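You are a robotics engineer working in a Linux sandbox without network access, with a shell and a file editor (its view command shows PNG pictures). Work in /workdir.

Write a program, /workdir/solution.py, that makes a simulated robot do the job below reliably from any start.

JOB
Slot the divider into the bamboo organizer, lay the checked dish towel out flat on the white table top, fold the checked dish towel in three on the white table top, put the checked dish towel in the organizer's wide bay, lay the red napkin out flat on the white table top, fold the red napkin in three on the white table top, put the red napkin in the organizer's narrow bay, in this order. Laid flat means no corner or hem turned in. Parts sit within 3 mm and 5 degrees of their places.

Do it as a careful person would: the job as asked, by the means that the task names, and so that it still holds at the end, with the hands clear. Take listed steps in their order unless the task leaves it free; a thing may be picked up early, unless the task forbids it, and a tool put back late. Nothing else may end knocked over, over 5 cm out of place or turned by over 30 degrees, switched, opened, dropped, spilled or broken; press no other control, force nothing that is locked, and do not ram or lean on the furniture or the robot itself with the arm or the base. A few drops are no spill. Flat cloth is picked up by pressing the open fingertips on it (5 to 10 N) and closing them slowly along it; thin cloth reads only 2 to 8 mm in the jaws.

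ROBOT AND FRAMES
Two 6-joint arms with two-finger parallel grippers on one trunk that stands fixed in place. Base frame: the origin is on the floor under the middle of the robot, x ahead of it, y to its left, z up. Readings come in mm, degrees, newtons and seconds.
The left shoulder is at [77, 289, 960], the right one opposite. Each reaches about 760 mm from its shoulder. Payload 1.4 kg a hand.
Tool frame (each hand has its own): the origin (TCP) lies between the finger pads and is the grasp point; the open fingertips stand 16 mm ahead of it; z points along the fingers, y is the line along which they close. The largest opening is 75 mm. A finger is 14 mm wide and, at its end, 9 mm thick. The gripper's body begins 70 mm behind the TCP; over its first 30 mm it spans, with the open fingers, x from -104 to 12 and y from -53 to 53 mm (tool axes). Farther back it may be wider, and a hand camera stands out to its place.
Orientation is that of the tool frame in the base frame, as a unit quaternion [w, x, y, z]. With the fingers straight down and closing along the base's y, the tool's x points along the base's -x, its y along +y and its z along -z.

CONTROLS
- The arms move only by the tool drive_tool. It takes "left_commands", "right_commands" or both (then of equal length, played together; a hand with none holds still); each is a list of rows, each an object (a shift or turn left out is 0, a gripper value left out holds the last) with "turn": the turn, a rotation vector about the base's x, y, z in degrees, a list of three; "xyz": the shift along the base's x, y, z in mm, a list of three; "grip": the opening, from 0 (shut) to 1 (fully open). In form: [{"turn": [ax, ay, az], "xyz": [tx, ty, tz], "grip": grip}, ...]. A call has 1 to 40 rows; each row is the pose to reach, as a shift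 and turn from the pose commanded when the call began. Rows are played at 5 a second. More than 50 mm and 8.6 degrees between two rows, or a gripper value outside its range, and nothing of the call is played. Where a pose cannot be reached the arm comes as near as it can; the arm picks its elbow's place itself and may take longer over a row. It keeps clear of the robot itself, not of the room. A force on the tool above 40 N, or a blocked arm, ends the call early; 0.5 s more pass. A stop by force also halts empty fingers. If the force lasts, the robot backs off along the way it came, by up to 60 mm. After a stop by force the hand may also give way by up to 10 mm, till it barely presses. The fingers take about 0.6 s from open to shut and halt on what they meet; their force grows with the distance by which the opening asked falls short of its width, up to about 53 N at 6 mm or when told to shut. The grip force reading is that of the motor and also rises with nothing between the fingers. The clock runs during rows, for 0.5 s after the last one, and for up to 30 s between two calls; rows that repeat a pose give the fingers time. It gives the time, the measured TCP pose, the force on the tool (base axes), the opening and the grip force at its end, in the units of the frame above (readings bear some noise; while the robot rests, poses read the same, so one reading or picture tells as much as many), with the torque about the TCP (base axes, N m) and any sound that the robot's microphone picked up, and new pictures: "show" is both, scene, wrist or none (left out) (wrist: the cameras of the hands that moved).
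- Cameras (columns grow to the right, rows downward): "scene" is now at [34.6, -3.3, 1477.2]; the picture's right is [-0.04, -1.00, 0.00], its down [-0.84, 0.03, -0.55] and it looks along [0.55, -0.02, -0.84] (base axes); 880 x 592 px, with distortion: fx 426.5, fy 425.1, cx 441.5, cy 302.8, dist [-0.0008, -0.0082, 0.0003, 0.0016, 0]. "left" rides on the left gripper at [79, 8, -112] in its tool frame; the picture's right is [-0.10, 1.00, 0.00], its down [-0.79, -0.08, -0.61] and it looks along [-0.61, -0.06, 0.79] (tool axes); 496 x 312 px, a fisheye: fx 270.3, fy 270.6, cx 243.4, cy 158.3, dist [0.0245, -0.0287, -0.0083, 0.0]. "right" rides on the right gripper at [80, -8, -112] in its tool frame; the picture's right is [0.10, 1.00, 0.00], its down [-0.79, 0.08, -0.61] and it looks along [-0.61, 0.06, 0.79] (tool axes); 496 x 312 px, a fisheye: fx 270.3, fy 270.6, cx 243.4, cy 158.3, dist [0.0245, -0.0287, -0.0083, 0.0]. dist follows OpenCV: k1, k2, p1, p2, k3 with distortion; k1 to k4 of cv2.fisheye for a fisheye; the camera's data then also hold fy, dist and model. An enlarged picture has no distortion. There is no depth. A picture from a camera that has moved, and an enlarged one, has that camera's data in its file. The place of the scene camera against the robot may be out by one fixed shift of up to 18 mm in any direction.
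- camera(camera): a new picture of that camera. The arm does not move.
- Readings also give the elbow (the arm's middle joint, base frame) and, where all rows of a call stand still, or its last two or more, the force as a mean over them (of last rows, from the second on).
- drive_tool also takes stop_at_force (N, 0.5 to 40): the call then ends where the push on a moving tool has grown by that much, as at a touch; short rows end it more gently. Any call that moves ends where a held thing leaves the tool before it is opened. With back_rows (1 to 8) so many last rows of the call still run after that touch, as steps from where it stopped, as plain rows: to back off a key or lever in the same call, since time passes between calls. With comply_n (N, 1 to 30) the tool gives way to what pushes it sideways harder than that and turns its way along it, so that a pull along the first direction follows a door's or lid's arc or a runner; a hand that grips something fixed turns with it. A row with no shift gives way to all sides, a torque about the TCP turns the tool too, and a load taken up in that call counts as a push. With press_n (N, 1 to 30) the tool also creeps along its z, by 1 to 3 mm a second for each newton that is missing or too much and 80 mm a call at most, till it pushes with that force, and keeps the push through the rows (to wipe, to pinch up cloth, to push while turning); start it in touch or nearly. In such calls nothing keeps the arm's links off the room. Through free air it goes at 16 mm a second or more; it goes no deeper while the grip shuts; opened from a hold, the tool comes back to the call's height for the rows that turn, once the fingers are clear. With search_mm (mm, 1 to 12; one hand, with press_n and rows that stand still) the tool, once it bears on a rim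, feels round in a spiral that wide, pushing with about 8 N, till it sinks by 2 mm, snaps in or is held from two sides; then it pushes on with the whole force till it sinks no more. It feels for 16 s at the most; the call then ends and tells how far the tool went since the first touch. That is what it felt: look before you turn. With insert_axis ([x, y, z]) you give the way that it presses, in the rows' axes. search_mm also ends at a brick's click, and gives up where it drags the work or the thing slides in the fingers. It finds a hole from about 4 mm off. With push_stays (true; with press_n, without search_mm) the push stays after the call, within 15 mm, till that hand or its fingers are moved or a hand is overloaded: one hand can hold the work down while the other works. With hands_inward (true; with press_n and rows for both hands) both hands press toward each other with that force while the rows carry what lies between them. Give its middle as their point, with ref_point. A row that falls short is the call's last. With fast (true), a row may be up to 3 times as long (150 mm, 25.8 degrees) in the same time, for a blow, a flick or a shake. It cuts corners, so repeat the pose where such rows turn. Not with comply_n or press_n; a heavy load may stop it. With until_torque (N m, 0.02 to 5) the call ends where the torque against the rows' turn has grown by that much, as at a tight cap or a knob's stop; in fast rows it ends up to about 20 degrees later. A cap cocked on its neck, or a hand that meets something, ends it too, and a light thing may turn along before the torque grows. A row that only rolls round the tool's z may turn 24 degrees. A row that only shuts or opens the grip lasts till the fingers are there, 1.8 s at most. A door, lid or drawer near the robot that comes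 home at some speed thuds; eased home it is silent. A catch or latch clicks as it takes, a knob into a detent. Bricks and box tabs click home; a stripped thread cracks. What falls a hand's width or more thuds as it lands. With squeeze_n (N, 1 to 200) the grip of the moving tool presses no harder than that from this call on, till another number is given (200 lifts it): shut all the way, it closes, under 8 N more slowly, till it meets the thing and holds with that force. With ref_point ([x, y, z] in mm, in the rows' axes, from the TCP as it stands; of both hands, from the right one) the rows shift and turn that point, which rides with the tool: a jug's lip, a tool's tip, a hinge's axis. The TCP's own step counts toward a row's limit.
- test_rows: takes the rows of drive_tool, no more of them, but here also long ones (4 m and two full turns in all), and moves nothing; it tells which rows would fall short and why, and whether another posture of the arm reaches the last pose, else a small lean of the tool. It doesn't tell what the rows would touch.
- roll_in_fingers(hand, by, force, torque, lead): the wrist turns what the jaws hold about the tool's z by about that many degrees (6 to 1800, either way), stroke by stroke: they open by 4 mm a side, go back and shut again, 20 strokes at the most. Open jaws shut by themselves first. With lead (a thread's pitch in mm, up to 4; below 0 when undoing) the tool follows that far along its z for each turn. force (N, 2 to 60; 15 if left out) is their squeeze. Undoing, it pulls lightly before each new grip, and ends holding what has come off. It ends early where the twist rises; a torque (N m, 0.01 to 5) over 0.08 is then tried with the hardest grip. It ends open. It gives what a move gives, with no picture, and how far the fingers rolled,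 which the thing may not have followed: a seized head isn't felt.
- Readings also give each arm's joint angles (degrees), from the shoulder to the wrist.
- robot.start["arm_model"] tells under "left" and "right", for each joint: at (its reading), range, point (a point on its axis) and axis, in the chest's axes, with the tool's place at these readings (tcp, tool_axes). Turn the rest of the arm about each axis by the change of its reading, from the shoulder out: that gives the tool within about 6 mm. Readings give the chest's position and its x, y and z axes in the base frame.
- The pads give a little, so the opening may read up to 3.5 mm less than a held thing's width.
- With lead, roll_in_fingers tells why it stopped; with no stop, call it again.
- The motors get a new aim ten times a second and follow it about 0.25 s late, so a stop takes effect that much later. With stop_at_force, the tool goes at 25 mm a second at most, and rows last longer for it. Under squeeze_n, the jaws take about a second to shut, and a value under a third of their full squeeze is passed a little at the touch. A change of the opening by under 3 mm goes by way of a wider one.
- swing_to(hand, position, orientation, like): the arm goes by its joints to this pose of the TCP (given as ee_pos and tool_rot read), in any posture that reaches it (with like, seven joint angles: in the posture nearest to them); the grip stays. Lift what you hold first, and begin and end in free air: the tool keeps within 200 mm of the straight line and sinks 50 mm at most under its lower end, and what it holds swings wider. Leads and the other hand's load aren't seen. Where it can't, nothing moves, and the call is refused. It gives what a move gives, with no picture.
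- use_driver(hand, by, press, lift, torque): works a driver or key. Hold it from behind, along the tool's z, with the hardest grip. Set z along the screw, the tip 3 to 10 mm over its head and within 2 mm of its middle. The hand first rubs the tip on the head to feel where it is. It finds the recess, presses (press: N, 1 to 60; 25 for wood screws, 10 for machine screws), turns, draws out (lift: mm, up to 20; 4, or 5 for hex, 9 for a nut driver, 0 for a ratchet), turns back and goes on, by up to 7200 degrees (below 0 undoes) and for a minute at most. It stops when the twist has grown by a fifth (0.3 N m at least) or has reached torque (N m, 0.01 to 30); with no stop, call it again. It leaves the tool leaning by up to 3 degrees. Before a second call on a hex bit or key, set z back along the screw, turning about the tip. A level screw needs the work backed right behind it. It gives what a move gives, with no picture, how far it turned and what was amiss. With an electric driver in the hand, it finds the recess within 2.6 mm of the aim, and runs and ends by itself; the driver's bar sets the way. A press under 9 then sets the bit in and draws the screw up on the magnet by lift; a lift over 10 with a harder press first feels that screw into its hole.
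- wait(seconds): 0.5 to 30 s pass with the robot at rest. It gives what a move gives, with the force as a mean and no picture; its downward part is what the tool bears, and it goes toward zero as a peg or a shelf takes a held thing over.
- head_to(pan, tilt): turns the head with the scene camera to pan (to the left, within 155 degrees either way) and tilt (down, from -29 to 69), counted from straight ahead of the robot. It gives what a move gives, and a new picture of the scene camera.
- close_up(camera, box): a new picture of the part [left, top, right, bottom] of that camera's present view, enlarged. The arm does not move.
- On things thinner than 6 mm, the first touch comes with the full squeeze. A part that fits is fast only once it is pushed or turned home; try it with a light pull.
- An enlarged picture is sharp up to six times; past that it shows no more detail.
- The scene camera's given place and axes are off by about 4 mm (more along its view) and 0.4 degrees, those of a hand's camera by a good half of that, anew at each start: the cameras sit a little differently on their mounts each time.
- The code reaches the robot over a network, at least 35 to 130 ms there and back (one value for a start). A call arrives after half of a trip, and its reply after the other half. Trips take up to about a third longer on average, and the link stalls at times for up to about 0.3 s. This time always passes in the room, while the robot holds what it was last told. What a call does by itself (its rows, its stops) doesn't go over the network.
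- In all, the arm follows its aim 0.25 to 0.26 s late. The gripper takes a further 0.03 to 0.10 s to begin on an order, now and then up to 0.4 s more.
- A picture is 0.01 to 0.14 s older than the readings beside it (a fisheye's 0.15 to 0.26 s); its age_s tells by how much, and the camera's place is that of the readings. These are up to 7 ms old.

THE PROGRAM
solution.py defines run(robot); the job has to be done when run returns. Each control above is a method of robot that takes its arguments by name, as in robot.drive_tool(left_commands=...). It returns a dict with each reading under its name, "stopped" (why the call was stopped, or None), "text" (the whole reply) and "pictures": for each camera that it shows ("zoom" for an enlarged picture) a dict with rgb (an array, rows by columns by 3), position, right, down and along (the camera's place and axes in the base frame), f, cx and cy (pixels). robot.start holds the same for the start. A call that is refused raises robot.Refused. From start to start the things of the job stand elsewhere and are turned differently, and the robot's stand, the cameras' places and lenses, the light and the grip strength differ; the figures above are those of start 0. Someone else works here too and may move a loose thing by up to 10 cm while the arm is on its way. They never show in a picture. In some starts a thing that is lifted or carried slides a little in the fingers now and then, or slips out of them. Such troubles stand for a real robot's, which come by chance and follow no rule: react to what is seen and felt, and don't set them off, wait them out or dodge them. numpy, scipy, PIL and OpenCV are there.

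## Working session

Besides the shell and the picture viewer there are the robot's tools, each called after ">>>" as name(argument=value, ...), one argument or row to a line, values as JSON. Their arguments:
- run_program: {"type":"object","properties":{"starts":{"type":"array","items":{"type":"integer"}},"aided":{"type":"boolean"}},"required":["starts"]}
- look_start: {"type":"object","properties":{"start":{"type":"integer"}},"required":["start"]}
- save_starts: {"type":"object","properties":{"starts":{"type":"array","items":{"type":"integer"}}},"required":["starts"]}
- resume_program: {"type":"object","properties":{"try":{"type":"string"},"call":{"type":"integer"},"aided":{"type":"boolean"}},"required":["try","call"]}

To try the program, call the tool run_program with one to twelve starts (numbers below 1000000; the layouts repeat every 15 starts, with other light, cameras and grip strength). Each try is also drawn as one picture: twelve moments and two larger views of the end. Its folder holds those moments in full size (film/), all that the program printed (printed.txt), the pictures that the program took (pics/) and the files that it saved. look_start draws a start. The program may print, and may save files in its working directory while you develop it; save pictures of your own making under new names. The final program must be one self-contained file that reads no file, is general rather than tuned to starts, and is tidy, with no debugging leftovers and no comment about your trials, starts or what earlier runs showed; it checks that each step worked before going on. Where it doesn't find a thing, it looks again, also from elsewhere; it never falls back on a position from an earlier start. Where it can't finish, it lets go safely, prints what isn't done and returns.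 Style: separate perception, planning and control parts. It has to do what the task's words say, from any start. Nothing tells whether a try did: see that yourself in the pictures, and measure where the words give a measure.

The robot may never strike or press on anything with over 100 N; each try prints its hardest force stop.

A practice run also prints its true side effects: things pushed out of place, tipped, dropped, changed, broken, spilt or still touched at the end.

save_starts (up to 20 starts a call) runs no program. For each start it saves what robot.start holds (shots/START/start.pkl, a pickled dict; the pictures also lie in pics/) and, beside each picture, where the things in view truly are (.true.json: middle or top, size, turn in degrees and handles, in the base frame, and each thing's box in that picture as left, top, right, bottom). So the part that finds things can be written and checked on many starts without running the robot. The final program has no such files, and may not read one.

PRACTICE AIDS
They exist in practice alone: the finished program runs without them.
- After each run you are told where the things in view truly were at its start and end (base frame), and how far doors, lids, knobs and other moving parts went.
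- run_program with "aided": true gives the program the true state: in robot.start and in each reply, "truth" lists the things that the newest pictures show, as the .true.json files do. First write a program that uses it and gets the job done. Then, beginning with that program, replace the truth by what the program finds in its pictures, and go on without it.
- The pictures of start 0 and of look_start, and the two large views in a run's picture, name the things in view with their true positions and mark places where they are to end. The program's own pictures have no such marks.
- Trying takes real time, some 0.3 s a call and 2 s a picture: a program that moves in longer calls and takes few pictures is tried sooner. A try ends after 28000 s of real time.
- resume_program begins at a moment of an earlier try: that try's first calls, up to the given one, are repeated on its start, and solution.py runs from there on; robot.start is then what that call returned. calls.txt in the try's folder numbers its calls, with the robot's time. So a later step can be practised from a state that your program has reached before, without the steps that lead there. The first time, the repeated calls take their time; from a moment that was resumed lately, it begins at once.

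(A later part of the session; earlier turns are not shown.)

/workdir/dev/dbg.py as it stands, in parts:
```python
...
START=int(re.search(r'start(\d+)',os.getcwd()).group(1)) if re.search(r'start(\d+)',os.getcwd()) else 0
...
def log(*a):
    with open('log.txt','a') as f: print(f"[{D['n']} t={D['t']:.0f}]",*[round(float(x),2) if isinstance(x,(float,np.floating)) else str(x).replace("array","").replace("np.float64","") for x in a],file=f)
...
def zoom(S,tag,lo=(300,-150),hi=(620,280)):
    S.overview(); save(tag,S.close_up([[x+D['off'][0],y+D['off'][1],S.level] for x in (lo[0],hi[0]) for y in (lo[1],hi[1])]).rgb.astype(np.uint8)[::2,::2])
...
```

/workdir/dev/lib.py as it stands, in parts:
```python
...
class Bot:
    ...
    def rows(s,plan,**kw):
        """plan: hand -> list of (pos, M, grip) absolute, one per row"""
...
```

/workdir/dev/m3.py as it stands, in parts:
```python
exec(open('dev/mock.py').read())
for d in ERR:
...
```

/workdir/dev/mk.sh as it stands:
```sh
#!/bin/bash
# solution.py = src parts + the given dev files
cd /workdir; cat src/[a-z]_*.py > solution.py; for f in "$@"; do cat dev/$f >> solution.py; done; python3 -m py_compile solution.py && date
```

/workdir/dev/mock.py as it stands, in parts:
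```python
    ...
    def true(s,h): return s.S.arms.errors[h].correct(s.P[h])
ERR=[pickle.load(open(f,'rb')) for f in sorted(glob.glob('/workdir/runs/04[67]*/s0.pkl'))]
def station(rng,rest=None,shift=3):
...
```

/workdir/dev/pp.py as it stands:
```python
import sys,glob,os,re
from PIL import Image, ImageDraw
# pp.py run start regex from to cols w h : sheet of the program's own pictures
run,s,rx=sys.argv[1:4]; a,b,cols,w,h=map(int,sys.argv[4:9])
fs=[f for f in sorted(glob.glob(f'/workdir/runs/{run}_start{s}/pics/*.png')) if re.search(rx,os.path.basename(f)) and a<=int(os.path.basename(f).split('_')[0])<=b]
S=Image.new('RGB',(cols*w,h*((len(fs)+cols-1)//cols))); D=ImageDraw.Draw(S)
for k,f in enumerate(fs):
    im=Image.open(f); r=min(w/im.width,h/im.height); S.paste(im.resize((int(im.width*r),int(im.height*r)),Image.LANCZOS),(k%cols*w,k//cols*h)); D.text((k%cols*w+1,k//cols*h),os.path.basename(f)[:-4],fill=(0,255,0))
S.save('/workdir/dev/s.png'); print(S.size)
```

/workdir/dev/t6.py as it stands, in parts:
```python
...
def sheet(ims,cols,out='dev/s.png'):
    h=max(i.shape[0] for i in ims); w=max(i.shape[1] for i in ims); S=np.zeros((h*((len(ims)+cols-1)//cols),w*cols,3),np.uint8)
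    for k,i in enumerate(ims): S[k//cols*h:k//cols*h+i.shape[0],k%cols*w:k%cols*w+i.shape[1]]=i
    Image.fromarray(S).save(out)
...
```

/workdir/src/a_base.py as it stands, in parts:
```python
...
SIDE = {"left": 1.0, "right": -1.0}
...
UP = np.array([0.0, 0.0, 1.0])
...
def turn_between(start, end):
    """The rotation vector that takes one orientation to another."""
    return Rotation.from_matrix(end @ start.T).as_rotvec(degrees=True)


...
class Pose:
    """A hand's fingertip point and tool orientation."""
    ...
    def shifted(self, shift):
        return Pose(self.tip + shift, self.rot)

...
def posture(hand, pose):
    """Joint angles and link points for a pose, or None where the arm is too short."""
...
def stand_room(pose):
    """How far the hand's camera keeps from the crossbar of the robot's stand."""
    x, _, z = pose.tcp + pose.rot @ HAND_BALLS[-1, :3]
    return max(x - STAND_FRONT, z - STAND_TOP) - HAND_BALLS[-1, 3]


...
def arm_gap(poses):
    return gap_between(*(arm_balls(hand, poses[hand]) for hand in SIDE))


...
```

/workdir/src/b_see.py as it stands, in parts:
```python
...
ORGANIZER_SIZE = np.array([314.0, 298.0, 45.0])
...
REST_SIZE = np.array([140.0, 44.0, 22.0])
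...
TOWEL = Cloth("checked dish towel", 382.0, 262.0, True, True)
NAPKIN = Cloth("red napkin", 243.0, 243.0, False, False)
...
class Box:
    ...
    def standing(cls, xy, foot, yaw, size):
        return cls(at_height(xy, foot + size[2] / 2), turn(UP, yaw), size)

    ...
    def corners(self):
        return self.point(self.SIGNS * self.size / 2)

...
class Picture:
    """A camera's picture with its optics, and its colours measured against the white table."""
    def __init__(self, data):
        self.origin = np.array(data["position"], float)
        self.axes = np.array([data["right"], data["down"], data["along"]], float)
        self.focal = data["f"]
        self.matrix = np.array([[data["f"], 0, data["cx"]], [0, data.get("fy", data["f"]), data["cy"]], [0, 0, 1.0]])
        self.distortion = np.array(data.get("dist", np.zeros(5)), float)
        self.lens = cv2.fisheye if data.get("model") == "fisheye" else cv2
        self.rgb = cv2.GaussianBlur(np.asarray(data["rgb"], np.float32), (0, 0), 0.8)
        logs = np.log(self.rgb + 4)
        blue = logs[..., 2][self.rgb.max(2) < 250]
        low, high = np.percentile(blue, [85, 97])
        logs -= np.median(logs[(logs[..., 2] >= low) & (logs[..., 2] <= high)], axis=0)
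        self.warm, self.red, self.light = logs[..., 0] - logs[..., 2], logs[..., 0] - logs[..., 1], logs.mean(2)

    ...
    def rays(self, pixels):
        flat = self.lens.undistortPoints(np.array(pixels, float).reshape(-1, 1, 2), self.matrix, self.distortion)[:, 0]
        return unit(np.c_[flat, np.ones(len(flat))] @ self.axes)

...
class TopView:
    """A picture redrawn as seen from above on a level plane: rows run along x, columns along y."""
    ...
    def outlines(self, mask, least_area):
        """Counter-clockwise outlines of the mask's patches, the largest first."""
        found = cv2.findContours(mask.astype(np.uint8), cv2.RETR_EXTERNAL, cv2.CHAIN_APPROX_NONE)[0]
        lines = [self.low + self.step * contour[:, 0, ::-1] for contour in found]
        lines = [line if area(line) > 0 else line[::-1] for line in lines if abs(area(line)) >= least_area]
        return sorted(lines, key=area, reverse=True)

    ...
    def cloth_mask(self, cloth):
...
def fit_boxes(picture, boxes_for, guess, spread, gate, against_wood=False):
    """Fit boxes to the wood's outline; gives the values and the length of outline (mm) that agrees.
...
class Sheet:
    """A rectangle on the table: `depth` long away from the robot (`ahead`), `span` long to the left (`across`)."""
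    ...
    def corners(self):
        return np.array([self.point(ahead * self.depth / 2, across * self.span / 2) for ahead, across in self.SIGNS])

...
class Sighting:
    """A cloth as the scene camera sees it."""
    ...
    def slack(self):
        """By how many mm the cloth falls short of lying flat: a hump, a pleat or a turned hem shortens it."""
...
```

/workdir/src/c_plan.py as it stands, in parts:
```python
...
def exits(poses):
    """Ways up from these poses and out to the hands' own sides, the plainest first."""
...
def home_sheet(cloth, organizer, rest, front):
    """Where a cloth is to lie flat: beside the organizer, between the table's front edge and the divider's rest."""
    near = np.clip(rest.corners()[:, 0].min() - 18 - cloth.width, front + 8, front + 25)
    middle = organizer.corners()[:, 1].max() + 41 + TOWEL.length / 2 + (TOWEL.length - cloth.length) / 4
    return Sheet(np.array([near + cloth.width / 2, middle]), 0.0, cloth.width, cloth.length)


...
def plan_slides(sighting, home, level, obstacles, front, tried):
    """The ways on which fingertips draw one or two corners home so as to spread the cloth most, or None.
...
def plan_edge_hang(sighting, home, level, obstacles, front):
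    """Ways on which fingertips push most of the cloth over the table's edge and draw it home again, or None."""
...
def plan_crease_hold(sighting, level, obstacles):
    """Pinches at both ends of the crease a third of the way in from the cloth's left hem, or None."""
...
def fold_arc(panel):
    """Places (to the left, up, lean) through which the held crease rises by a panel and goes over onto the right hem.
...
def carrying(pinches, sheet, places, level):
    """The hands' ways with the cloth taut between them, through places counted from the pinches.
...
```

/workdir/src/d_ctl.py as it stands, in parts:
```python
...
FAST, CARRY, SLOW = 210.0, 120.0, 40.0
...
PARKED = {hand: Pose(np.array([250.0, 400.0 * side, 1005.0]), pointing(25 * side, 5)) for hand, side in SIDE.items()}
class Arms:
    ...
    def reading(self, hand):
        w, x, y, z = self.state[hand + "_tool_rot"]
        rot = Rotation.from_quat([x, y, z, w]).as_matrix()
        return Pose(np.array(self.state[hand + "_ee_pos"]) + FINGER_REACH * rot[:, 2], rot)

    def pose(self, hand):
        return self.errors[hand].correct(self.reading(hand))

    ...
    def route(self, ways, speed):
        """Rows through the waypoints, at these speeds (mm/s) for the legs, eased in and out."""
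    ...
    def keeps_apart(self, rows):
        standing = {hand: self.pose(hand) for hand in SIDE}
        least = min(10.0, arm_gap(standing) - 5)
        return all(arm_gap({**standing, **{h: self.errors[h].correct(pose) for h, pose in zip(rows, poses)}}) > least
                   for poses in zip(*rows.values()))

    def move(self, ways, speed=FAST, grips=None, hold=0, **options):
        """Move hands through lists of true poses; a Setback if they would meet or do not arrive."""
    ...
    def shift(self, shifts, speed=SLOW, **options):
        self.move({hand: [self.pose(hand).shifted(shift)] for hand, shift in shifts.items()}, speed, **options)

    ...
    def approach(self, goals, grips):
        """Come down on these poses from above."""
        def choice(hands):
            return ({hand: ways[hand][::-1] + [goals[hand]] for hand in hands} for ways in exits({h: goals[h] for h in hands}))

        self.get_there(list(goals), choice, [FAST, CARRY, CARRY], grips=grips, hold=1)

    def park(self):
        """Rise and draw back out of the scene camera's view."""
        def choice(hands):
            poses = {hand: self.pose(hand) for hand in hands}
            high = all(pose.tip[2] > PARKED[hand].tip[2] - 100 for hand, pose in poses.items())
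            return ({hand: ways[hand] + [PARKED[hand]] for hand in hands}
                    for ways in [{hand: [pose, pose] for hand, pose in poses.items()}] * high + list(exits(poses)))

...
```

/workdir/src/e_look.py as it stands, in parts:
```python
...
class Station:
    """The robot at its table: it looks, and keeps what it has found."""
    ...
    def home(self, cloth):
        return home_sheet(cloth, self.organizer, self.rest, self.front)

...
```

```bash
cd /workdir; cat > dev/m5.py <<'E'
exec(open('dev/mock.py').read())
def load(f):
    d=json.load(open(f.replace('.png','.json'))); d['rgb']=np.array(Image.open(f).convert('RGB')); return Picture(d)
fs=sorted(glob.glob(f'runs/048_start3005/pics/*zoom.png'))
p=load(fs[0]); v,ag=fit_boxes(p,lambda v:[Box.standing(v[:2],v[3],v[2],ORGANIZER_SIZE)],[485,-322,0,740],[20,20,5,15],30); print(v,ag); z=v[3]+1
off=np.r_[v[:2]-[485,-322],v[3]-740]; rest=Box.standing(np.array([650,34])+off[:2],v[3],110,REST_SIZE); org=Box.standing(v[:2],v[3],v[2],ORGANIZER_SIZE)
for f in fs[-7:]:
    p=load(f); r=p.rays([[0,0],[879,0],[0,586],[879,586]]); q=p.origin+r*((z-p.origin[2])/r[:,2])[:,None]; V=TopView(p,q.min(0),q.max(0),z)
    g=Sighting(NAPKIN,V,V.outlines(V.cloth_mask(NAPKIN),1500)[0]); print(f[-12:],g.sheet.centre,round(g.sheet.yaw),round(g.sheet.depth),round(g.sheet.span),g.slack(),round(g.cover,2))
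    w=plan_slides(g,home_sheet(NAPKIN,org,rest,295+off[0]),v[3],[rest,org],295+off[0],Counter())
    for h in w: print('  ',h,w[h][0].tip,w[h][-1].tip,posture(h,w[h][0])[0],posture(h,w[h][-1])[0])
for f in sorted(glob.glob('runs/048_start3005/pics/*.json'))[-2:]:
    d=json.load(open(f)); print(f,np.array(d['position']),np.array(d['along']))
E
python3 dev/m5.py; python3 dev/pp.py 048 3005 'left|right' 385 500 4 330 210; ls runs/048_start3005/film
```

```text
[ 483.6 -330.2   -0.4  743.4] 1048.0223089719636
320_zoom.png [438.3 129.4] 1 245 167 81.84371805549057 0.69
   left [549.   64.  743.4] [552.7  20.  743.4] [ 25.2  72.8  38.7  63.8  78.1 -88.9] [ 29.   71.5  42.2  55.6  78.2 -89. ]
   right [332.8  67.  743.4] [333.1 -20.3 743.4] [53.4 51.3 81.4 35.4 90.   0. ] [ 45.7  39.1 104.4  24.4  90.    0. ]
331_zoom.png [443.3  62.6] 1 244 178 64.87924809143124 0.74
   left [552.8 134.8 743.4] [555.5 196.1 743.4] [16.5 64.9 55.1 46.3 96.   0.7] [10.8 62.4 59.8 45.3 93.1  0.4]
   right [332.8 138.9 743.4] [327.8 201.8 743.4] [ 57.5  62.4  59.6  53.   74.8 -89.9] [ 62.   67.8  50.1  48.8  76.7 -89.2]
346_zoom.png [423.2  39.8] -9 174 189 inf 0.56
   left [380.9 153.9 743.4] [555.5 196.1 743.4] [ 24.5  33.  115.8  19.3  90.   -0. ] [11.8 63.1 58.3 46.6 90.  -0. ]
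   right [493.  -44.9 743.4] [553.4 -19.8 743.4] [ 30.9  62.8  58.7  49.8  81.7 -43.6] [ 30.   71.7  41.9  48.7  81.7 -43.8]
357_zoom.png [522.6  80. ] -32 156 215 inf 0.56
   left [551.  196.1 743.4] [334.2 195.3 743.4] [11.9 61.8 60.7 45.4 90.   0. ] [ 20.9  23.9 131.6  12.5  90.   -0. ]
   right [418.5  38.7 743.4] [333.1 -20.3 743.4] [43.4 59.5 65.4 43.1 90.   0. ] [ 45.7  39.1 104.4  24.4  90.    0. ]
372_zoom.png [407.2  85.4] 0 174 240 69.10543572750754 0.71
   left [483.8 184.4 743.4] [555.5 196.1 743.4] [15.3 47.7 88.2 32.1 90.   0. ] [11.8 63.1 58.3 46.6 90.  -0. ]
   right [480.6 -14.2 743.4] [551.5 -19.  743.4] [ 34.8  66.9  50.3  62.5  78.  -88.8] [ 30.3  71.2  42.7  55.4  78.2 -89. ]
388_zoom.png [458.   88.2] 4 220 242 35.99499583182168 0.91
   left [345.5 186.2 743.4] [334.2 195.3 743.4] [ 21.7  26.  128.1  14.   90.    0. ] [ 20.9  23.9 131.6  12.5  90.   -0. ]
   right [382.6 -13.  743.4] [333.1 -20.3 743.4] [41.7 46.3 90.9 30.8 90.   0. ] [ 45.7  39.1 104.4  24.4  90.    0. ]
403_zoom.png [423.6  50.3] -2 233 210 inf 0.83
   left [531.7 133.2 743.4] [555.5 196.1 743.4] [16.3 58.5 68.1 38.8 99.1  1.1] [10.8 62.4 59.8 45.3 93.1  0.4]
   right [335.7 159.4 743.4] [327.8 201.8 743.4] [ 57.9  61.   63.2  45.2  73.2 -90. ] [ 62.   67.8  50.1  48.8  76.7 -89.2]
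runs/048_start3005/pics/408_left.json [436.2 199.  847. ] [ 0.7 -0.4 -0.6]
runs/048_start3005/pics/409_right.json [412.1 114.4 857.2] [-0.6  0.5 -0.6]
(1320, 210)
00_0s.png
01_32s.png
02_71s.png
03_108s.png
04_147s.png
05_247s.png
06_264s.png
07_331s.png
08_374s.png
09_424s.png
10_533s.png
11_585s.png
```

View /workdir/dev/s.png

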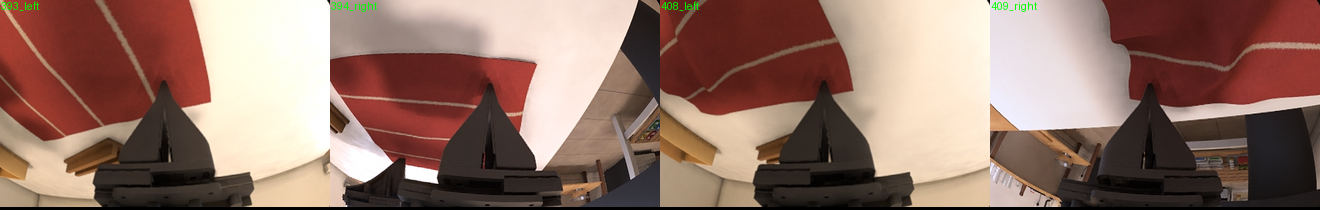

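```bash
cd /workdir; cat > dev/y10.py <<'E'
@guarded
def run(robot):
    S=Station(robot); A=S.arms
    for h in SIDE: log(h,A.reading(h).tip,robot.start[h+'_joint angles'],posture(h,A.reading(h))[0])
    log(arm_gap({h:A.reading(h) for h in SIDE}))
    for k,w in enumerate(exits({h:A.pose(h) for h in SIDE})):
        ways={h:w[h]+[PARKED[h]] for h in w}; rows=A.route(ways,[CARRY,FAST,FAST])
        c={h+'_commands':[{'xyz':(p.tcp-A.reading(h).tcp).tolist(),'turn':turn_between(A.reading(h).rot,p.rot).tolist()} for p in rows[h][:40]] for h in rows}
        r=robot.test_rows(**c); log(k,A.keeps_apart(rows),[round(arm_gap(dict(zip(rows,p)))) for p in zip(*rows.values())],list(r.keys()),r['text'][:900])
    A.park()
E
dev/mk.sh dbg.py y10.py
```

```text
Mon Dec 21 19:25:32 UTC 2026
```

>>> resume_program(
  try="048_start3005",
  call=379,
)

```text
start 3005: the program ran to its end; ended at 544 s after 5 calls; force stops 7, the hardest at 83 N; side effects: none; picture: runs/049_start3005/film.png
truly, at the start (base frame, mm): bamboo divider middle [650.0, 34.0, 772.0], turned -70.0 degrees; checked dish towel middle [470.0, 49.0, 759.0]; white table top top [635.0, -22.0, 740.0], turned 90.0 degrees; organizer's wide bay top [485.0, -261.0, 744.0], turned 0.0 degrees; red napkin middle [466.0, 353.0, 762.0]; organizer's narrow bay top [485.0, -407.0, 744.0], turned 0.0 degrees; bamboo organizer middle [485.0, -322.0, 762.0], turned 0.0 degrees; slotted rest middle [650.0, 34.0, 751.0], turned -70.0 degrees
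truly, at the end (base frame, mm): bamboo divider middle [393.0, -401.0, 771.0], turned 172.0 degrees; checked dish towel middle [392.0, -311.0, 747.0]; white table top top [635.0, -22.0, 740.0], turned 90.0 degrees; organizer's wide bay top [405.0, -318.0, 744.0], turned -8.0 degrees; red napkin middle [455.0, 55.0, 746.0]; organizer's narrow bay top [384.0, -463.0, 744.0], turned -8.0 degrees; bamboo organizer middle [396.0, -379.0, 762.0], turned -8.0 degrees
EXC
```

```bash
cd /workdir; cut -c1-700 runs/049_start3005/log.txt | head -40
```

```text
[0 t=0] left [396.1 126.4 875.4] [19.9, 34.5, 0.0, 81.2, 64.0, 77.8, 14.0] [ 19.9  34.5  81.2  63.9 102.2 -13.9]
[0 t=0] right [486.  -89.6 729.5] [6.4, 103.4, 0.0, 6.0, 85.5, 23.0, -21.4] [  6.4  96.3  20.6  78.1  23.1 -21.4]
[0 t=0] 259.3
[0 t=0] 0 True [259, 259, 259, 260, 286, 323, 361, 397, 435, 475, 513, 516, 516, 503, 489, 482] ['stopped', 'text', 'every row is in reach', 'pictures'] every row is in reach
[0 t=0] 1 True [259, 259, 259, 260, 288, 316, 344, 375, 402, 410, 419, 431, 445, 457, 475, 502, 513, 515, 517, 519, 521, 508, 491, 482] ['stopped', 'text', 'every row is in reach', 'pictures'] every row is in reach
[0 t=0] 2 True [259, 259, 285, 322, 359, 395, 433, 472, 512, 516, 518, 506, 490, 482] ['stopped', 'text', 'every row is in reach', 'pictures'] every row is in reach
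[0 t=0] 3 True [259, 259, 287, 321, 355, 390, 405, 413, 423, 433, 446, 468, 496, 513, 515, 517, 519, 521, 511, 492, 482] ['stopped', 'text', 'every row is in reach', 'pictures'] every row is in reach
[1 t=544]    ! the right forearm leant on something, up to 15 N
[1 t=544]    ! hardest press of base, trunk or arm so far: 36 N
[1 t=544]    ! stopped in row 12 (right hand): the force on the tool passed its limit at 47 N (the readings are from after the stop); the commanded pose is now the measured one
[1 t=544] SETBACK stopped in row 12 (right hand): the force on the tool passed its limit at 47 N (the readings are from after the stop); the commanded pose is now the measured one
[1 t=544] Traceback (most recent call last):
  File "solution.py", line 1897, in run
    try: f(robot)
         ~^^^^^^^
  File "solution.py", line 1923, in run
    A.park()
    ~~~~~~^^
  File "solution.py", line 1242, in park
    self.get_there(away, choice, [CARRY, FAST, FAST])
    ~~~~~~~~~~~~~~^^^^^^^^^^^^^^^^^^^^^^^^^^^^^^^^^^^
  File "solution.py", line 1219, in get_there
    self.move(ways, speed, **options)
    ~~~~~~~~~^^^^^^^^^^^^^^^^^^^^^^^^
  File "solution.py", line 1204, in move
    raise Setback(stopped)
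<run_path>.Setback: stopped in row 12 (right hand): the force on the tool passed its limit at 47 N (the readings are from after the stop); the commanded pose is now the measured one

[1 t=544] end real 588.71
```

```bash
cd /workdir; cp -r src dev/src_048; cat dev/ed.py; cat > dev/y11.py <<'E'
class Dry(Arms):
    def __init__(s,A): s.errors=A.errors; s.P={h:A.reading(h) for h in SIDE}; s.rows=[]; s.state={}
    def reading(s,h): return s.P[h]
    def play(s,rows,*a,**k):
        for p in zip(*rows.values()): s.P.update(zip(rows,p)); s.rows.append(dict(s.P))
def quad(cloth,c):
    line=np.vstack([np.linspace(c[i],c[(i+1)%len(c)],100) for i in range(len(c))]); return Sighting(cloth,None,line)
@guarded
def run(robot):
    S=Station(robot); A=S.arms; A.park(); rng=np.random.default_rng(START); N=Counter()
    S.front=295.; S.organizer=Box.standing([485,-322],740,0,ORGANIZER_SIZE)
    ERR=[pickle.load(open(f,'rb')) for f in sorted(__import__('glob').glob('/workdir/runs/04[67]*/s0.pkl'))]
    for k in range(150):
        S.rest=Box.standing([rng.uniform(608,720),rng.uniform(-60,60)],740,rng.uniform(65,115),REST_SIZE)
        for h in SIDE:
            d=ERR[rng.integers(len(ERR))]; A.errors[h].values=d['err'][h]['values'].copy(); A.errors[h].values[6:9]-=d['off']
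        cloth=(TOWEL,NAPKIN,NAPKIN)[k%3]; home=S.home(cloth); mess=rng.choice([10,25,50]); kind=['slide','slide','slide','hang','fold'][k%5]
        if kind=='fold': mess=3
        sh=Sheet(home.centre+rng.normal(0,mess,2),rng.normal(0,mess/2),cloth.width*(1-mess/200),cloth.length*(1-mess/200*rng.choice([1,5]))); c=sh.corners()+rng.normal(0,mess/2,(4,2)); c[:,0]=c[:,0].clip(295,580); c[:,1]=c[:,1].clip(-160,560); s=quad(cloth,c); sc=(740,S.obstacles)
        if kind=='fold':
            p=plan_crease_hold(s,*sc)
            if not p: continue
            w=carrying(p,s.sheet,sum(fold_arc(s.sheet.span/3),[]),740); w={h:[p[h].pose(740)]+w[h] for h in w}
        else: w=plan_slides(s,home,*sc,295,Counter()) if kind=='slide' else plan_edge_hang(s,home,*sc,295)
        if w is None: continue
        X=Dry(A)
        try:
            X.approach({h:w[h][0].shifted(UP*22) for h in w},None); a=len(X.rows); X.move(w,CARRY); X.shift({h:UP*18 for h in w}); b=len(X.rows); X.park()
        except Setback: N['dry']+=1; continue
        idx=np.unique(np.linspace(0,len(X.rows)-1,40).astype(int))
        r=robot.test_rows(**{h+'_commands':[{'xyz':(X.rows[i][h].tcp-A.reading(h).tcp).tolist(),'turn':turn_between(A.reading(h).rot,X.rows[i][h].rot).tolist()} for i in idx] for h in SIDE})
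        ok='every row is in reach' in r['text']; N[kind,ok]+=1
        if not ok:
            log(k,kind,np.searchsorted(idx,[a,b]),r['text'][:420].replace('\n',' | ')); pickle.dump(([{h:(X.rows[i][h].tip,X.rows[i][h].rot) for h in SIDE} for i in idx],r['text']),open(f'case{k}.pkl','wb'))
    log(N)
E
dev/mk.sh dbg.py y11.py
```

```text
def sub(p,a,b):
    p='/workdir/src/'+p; s=open(p).read(); assert s.count(a)==1,(p,a,s.count(a)); open(p,'w').write(s.replace(a,b))
def cut(p,start,end,b):
    p='/workdir/src/'+p; s=open(p).read(); i=s.index(start); j=s.index(end,i) if end else len(s); open(p,'w').write(s[:i]+b+s[j:])
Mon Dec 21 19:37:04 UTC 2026
```

>>> run_program(
  starts=[1,2],
  aided=true,
)

```text
start 1: the program ran to its end; ended at 66 s after 144 calls; force stops 0; side effects: none; picture: runs/050_start1/film.png
truly, at the start (base frame, mm): bamboo divider middle [677.0, 41.0, 772.0], turned -92.0 degrees; checked dish towel middle [470.0, 49.0, 759.0]; white table top top [635.0, -22.0, 740.0], turned 90.0 degrees; organizer's wide bay top [485.0, -261.0, 744.0], turned 0.0 degrees; red napkin middle [466.0, 353.0, 762.0]; organizer's narrow bay top [485.0, -407.0, 744.0], turned 0.0 degrees; bamboo organizer middle [485.0, -322.0, 762.0], turned 0.0 degrees
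truly, at the end (base frame, mm): bamboo divider middle [677.0, 41.0, 772.0], turned -92.0 degrees; checked dish towel middle [470.0, 49.0, 759.0]; white table top top [635.0, -22.0, 740.0], turned 90.0 degrees; organizer's wide bay top [485.0, -261.0, 744.0], turned 0.0 degrees; red napkin middle [466.0, 353.0, 762.0]; organizer's narrow bay top [485.0, -407.0, 744.0], turned 0.0 degrees; bamboo organizer middle [485.0, -322.0, 762.0], turned 0.0 degrees

start 2: the program ran to its end; ended at 65 s after 138 calls; force stops 0; side effects: none; picture: runs/050_start2/film.png
truly, at the start (base frame, mm): bamboo divider middle [674.0, 7.0, 772.0], turned -107.0 degrees; checked dish towel middle [470.0, 49.0, 759.0]; white table top top [635.0, -22.0, 740.0], turned 90.0 degrees; organizer's wide bay top [485.0, -261.0, 744.0], turned 0.0 degrees; red napkin middle [466.0, 353.0, 762.0]; organizer's narrow bay top [485.0, -407.0, 744.0], turned 0.0 degrees; bamboo organizer middle [485.0, -322.0, 762.0], turned 0.0 degrees; slotted rest middle [674.0, 7.0, 751.0], turned -107.0 degrees
truly, at the end (base frame, mm): bamboo divider middle [674.0, 7.0, 772.0], turned -107.0 degrees; checked dish towel middle [470.0, 49.0, 759.0]; white table top top [635.0, -22.0, 740.0], turned 90.0 degrees; organizer's wide bay top [485.0, -261.0, 744.0], turned 0.0 degrees; red napkin middle [466.0, 353.0, 762.0]; organizer's narrow bay top [485.0, -407.0, 744.0], turned 0.0 degrees; bamboo organizer middle [485.0, -322.0, 762.0], turned 0.0 degrees
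```

```bash
cd /workdir; cat runs/050_start[12]/log.txt | cut -c1-330 | head -50
```

```text
[1 t=2] Counter({('slide', True): 90, ('fold', True): 30, ('hang', True): 23})
[1 t=2] end real 133.45
[1 t=3] SETBACK the arms find no way past each other
[1 t=3] SETBACK the arms would come too near each other
[1 t=3] 91 slide [18 23] right hand would fall short: row 20, 21, 22, 23, 24, 25, 26, 27 (row 20: the arm can't take that pose from this posture; short by 19.0 mm and 300.0 degrees; another posture of the arm reaches the last pose)
[1 t=3] SETBACK the arms would come too near each other
[1 t=3] 141 slide [17 26] left hand would fall short: row 22, 23, 24, 25 (row 22: the arm would meet the other arm; short by 3.0 mm and 0.0 degrees; another posture of the arm reaches the last pose) | right hand would fall short: row 24, 25 (row 24: the arm would meet the other arm; short by 12.0 mm and 1.0 degrees; another post
[1 t=3] 142 slide [17 24] right hand would fall short: row 21, 22, 23, 24, 25, 26, 27 (row 21: the arm can't take that pose from this posture; short by 14.0 mm and 245.0 degrees; another posture of the arm reaches the last pose)
[1 t=3] Counter({('slide', True): 87, ('fold', True): 27, ('hang', True): 20, 'dry': 3, ('slide', False): 3})
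[1 t=3] end real 134.7
```

```bash
cd /workdir; cat > dev/m6.py <<'E'
exec(open('dev/mock.py').read())
for f in sorted(glob.glob('runs/050_start2/case*.pkl')):
    rows,t=pickle.load(open(f,'rb')); print(f)
    for i in range(16,29):
        P={h:Pose(*rows[i][h]) for h in SIDE}; print(i+1,*[f"{P[h].tip} {posture(h,P[h])[0].astype(int)} st{stand_room(P[h]):.0f}" for h in SIDE],round(arm_gap(P)))
E
python3 dev/m6.py; python3 -c "
import pickle;d=pickle.load(open('/workdir/shots/0/start.pkl','rb'))
for h in ('left','right'): print([j['range'] for j in d['arm_model'][h]['joints']])" 2>&1 | tail -2
```

```text
runs/050_start2/case141.pkl
17 [338.3  28.  767.2] [ 35  26 127  -4 110   1] st63 [547.9  39.8 749.2] [ 28  61  67  23  56 -87] st393 41
18 [337.9  17.6 745.4] [ 36  31 126  -9 109   0] st64 [549.2  29.9 727.5] [ 27  64  67  22  56 -88] st394 43
19 [336.7  -6.4 745.7] [ 39  33 123  -8 108   0] st67 [552.2   7.1 728.3] [ 25  64  66  27  55 -89] st397 47
20 [335.1 -40.  744.3] [ 47  38 107   8  98   0] st68 [555.8 -25.  730.5] [ 25  69  50  47  66 -91] st402 40
21 [334.  -62.6 743.9] [50 43 98 15 95  0] st70 [558.8 -46.6 731.3] [ 24  71  44  54  69 -91] st404 31
22 [ 331.7 -108.9  743.1] [55 53 78 30 91 -1] st73 [565.  -91.3 732.9] [ 21  74  38  62  74 -90] st405 24
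23 [ 330.9 -130.4  743.8] [56 54 75 29 93 -1] st75 [ 568.2 -111.7  732.8] [ 18  74  37  64  72 -90] st408 18
24 [ 330.5 -141.1  746.7] [57 56 71 31 93 -1] st75 [ 569.6 -122.   736. ] [ 17  76  33  67  72 -91] st409 7
25 [ 330.8 -141.1  758.1] [57 55 71 33 93 -1] st75 [ 569.7 -122.2  747.3] [ 17  75  32  69  72 -91] st409 1
26 [ 330.9 -141.   761. ] [57 55 70 33 93 -1] st76 [ 569.7 -122.2  750.1] [ 17  75  32  70  72 -91] st409 -1
27 [ 331.3 -140.7  793.3] [56 49 74 32 95  0] st76 [ 569.9 -122.   781.3] [ 16  71  32  72  68 -91] st409 4
28 [ 331.3 -140.4  817.3] [55 45 76 32 96  0] st76 [ 570.  -121.7  804.6] [ 15  66  37  70  65 -92] st407 14
29 [ 327.5 -113.8  850. ] [53 36 85 31 97 -3] st66 [ 553.8 -135.3  836.8] [ 14  57  47  68  64 -86] st379 43
runs/050_start2/case142.pkl
17 [520.6  42.  766. ] [26 56 66 36 96 -1] st224 [321.6 121.  759.3] [ 57  53  74  46  74 -94] st221 10
18 [520.6  42.  755.6] [26 57 66 34 96 -1] st224 [321.6 120.9 748.9] [ 57  54  74  44  74 -94] st221 10
19 [528.6  73.6 743.8] [23 57 69 32 96  0] st229 [324.  139.3 737.3] [ 58  59  67  46  74 -94] st224 16
20 [540.1 119.6 743.4] [18 57 69 34 94  0] st237 [328.4 167.1 737.3] [ 59  65  54  52  75 -94] st227 18
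21 [551.1 164.8 743.2] [13 57 70 34 94  0] st245 [331.5 185.4 737.2] [ 60  67  52  50  76 -93] st227 40
22 [558.7 196.2 743.2] [11 58 68 36 91 -1] st251 [331.6 185.5 737.4] [ 61  71  42  57  77 -93] st228 50
23 [558.8 196.4 751.4] [11 57 67 37 91  0] st251 [331.7 185.4 746.3] [ 61  70  42  58  77 -93] st228 47
24 [558.8 196.5 756.9] [11 56 67 38 91  0] st251 [331.8 185.3 752.3] [ 61  70  42  59  77 -93] st228 45
25 [558.8 196.9 769.4] [10 55 67 40 92  0] st251 [331.9 185.2 765.8] [ 61  68  43  59  77 -93] st227 44
26 [558.7 197.5 813.1] [ 9 51 64 46 95  0] st251 [332.1 185.3 810.1] [ 60  60  48  59  75 -93] st227 48
27 [546.7 205.6 844.3] [ 8 46 66 49 97  0] st239 [329.4 162.7 841.3] [ 59  50  60  54  75 -87] st217 57
28 [521.5 222.5 858. ] [ 6 39 75 48 96 -1] st214 [323.4 114.  855.1] [ 57  38  78  47  77 -74] st192 84
29 [508.9 230.9 864.9] [ 6 36 78 48 95 -2] st201 [320.4  89.6 862. ] [ 56  33  84  45  78 -68] st178 102
runs/050_start2/case91.pkl
17 [550.6 159.5 775.4] [14 56 64 43 93  0] st247 [336.7 175.2 770. ] [ 60  68  40  63  77 -93] st233 29
18 [550.6 159.5 764.8] [14 57 64 41 92  0] st247 [336.7 175.2 759.4] [ 60  70  40  63  77 -93] st233 31
19 [550.6 159.5 756.9] [14 58 65 40 92  0] st247 [336.7 175.2 751.5] [ 60  70  41  61  77 -93] st233 34
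20 [556.1 175.2 742.8] [13 59 65 39 92  0] st252 [336.8 192.1 737.3] [ 61  71  44  54  77 -93] st231 37
21 [562.8 194.9 742.8] [10 60 63 39 93  0] st258 [336.5 213.1 737.2] [ 62  71  43  50  77 -93] st228 39
22 [562.8 195.1 751.4] [10 59 63 41 92  0] st258 [336.7 213.1 746.2] [ 62  71  43  51  77 -93] st228 39
23 [562.9 195.1 757.1] [10 59 62 42 92  0] st258 [336.7 213.  752.2] [ 62  70  42  52  77 -93] st228 38
24 [562.9 195.4 770.3] [10 57 62 43 94  0] st258 [336.9 212.9 765.8] [ 61  67  45  51  77 -93] st228 41
25 [562.7 196.  814.8] [ 8 53 59 49 99  0] st258 [337.  212.9 810.1] [ 61  58  55  47  74 -93] st228 47
26 [562.5 196.2 838.3] [  7  52  57  52 102   0] st258 [337.  213.  833.5] [ 60  54  58  45  73 -93] st228 41
27 [538.1 212.5 852.7] [  6  45  67  51 101   0] st233 [331.  163.5 848.1] [ 59  41  77  36  76 -80] st203 78
28 [512.9 229.1 866.3] [  4  38  75  50 100  -2] st208 [324.6 112.5 861.8] [ 57  30  91  32  79 -67] st174 112
29 [487.8 245.9 879.8] [ 3 32 82 50 99 -3] st183 [317.9  61.5 875.6] [ 55  21 101  31  82 -55] st141 142
                                                          ~~~~~~~~~~~~~~~~~^^^^^^^^^^
KeyError: 'joints'
```

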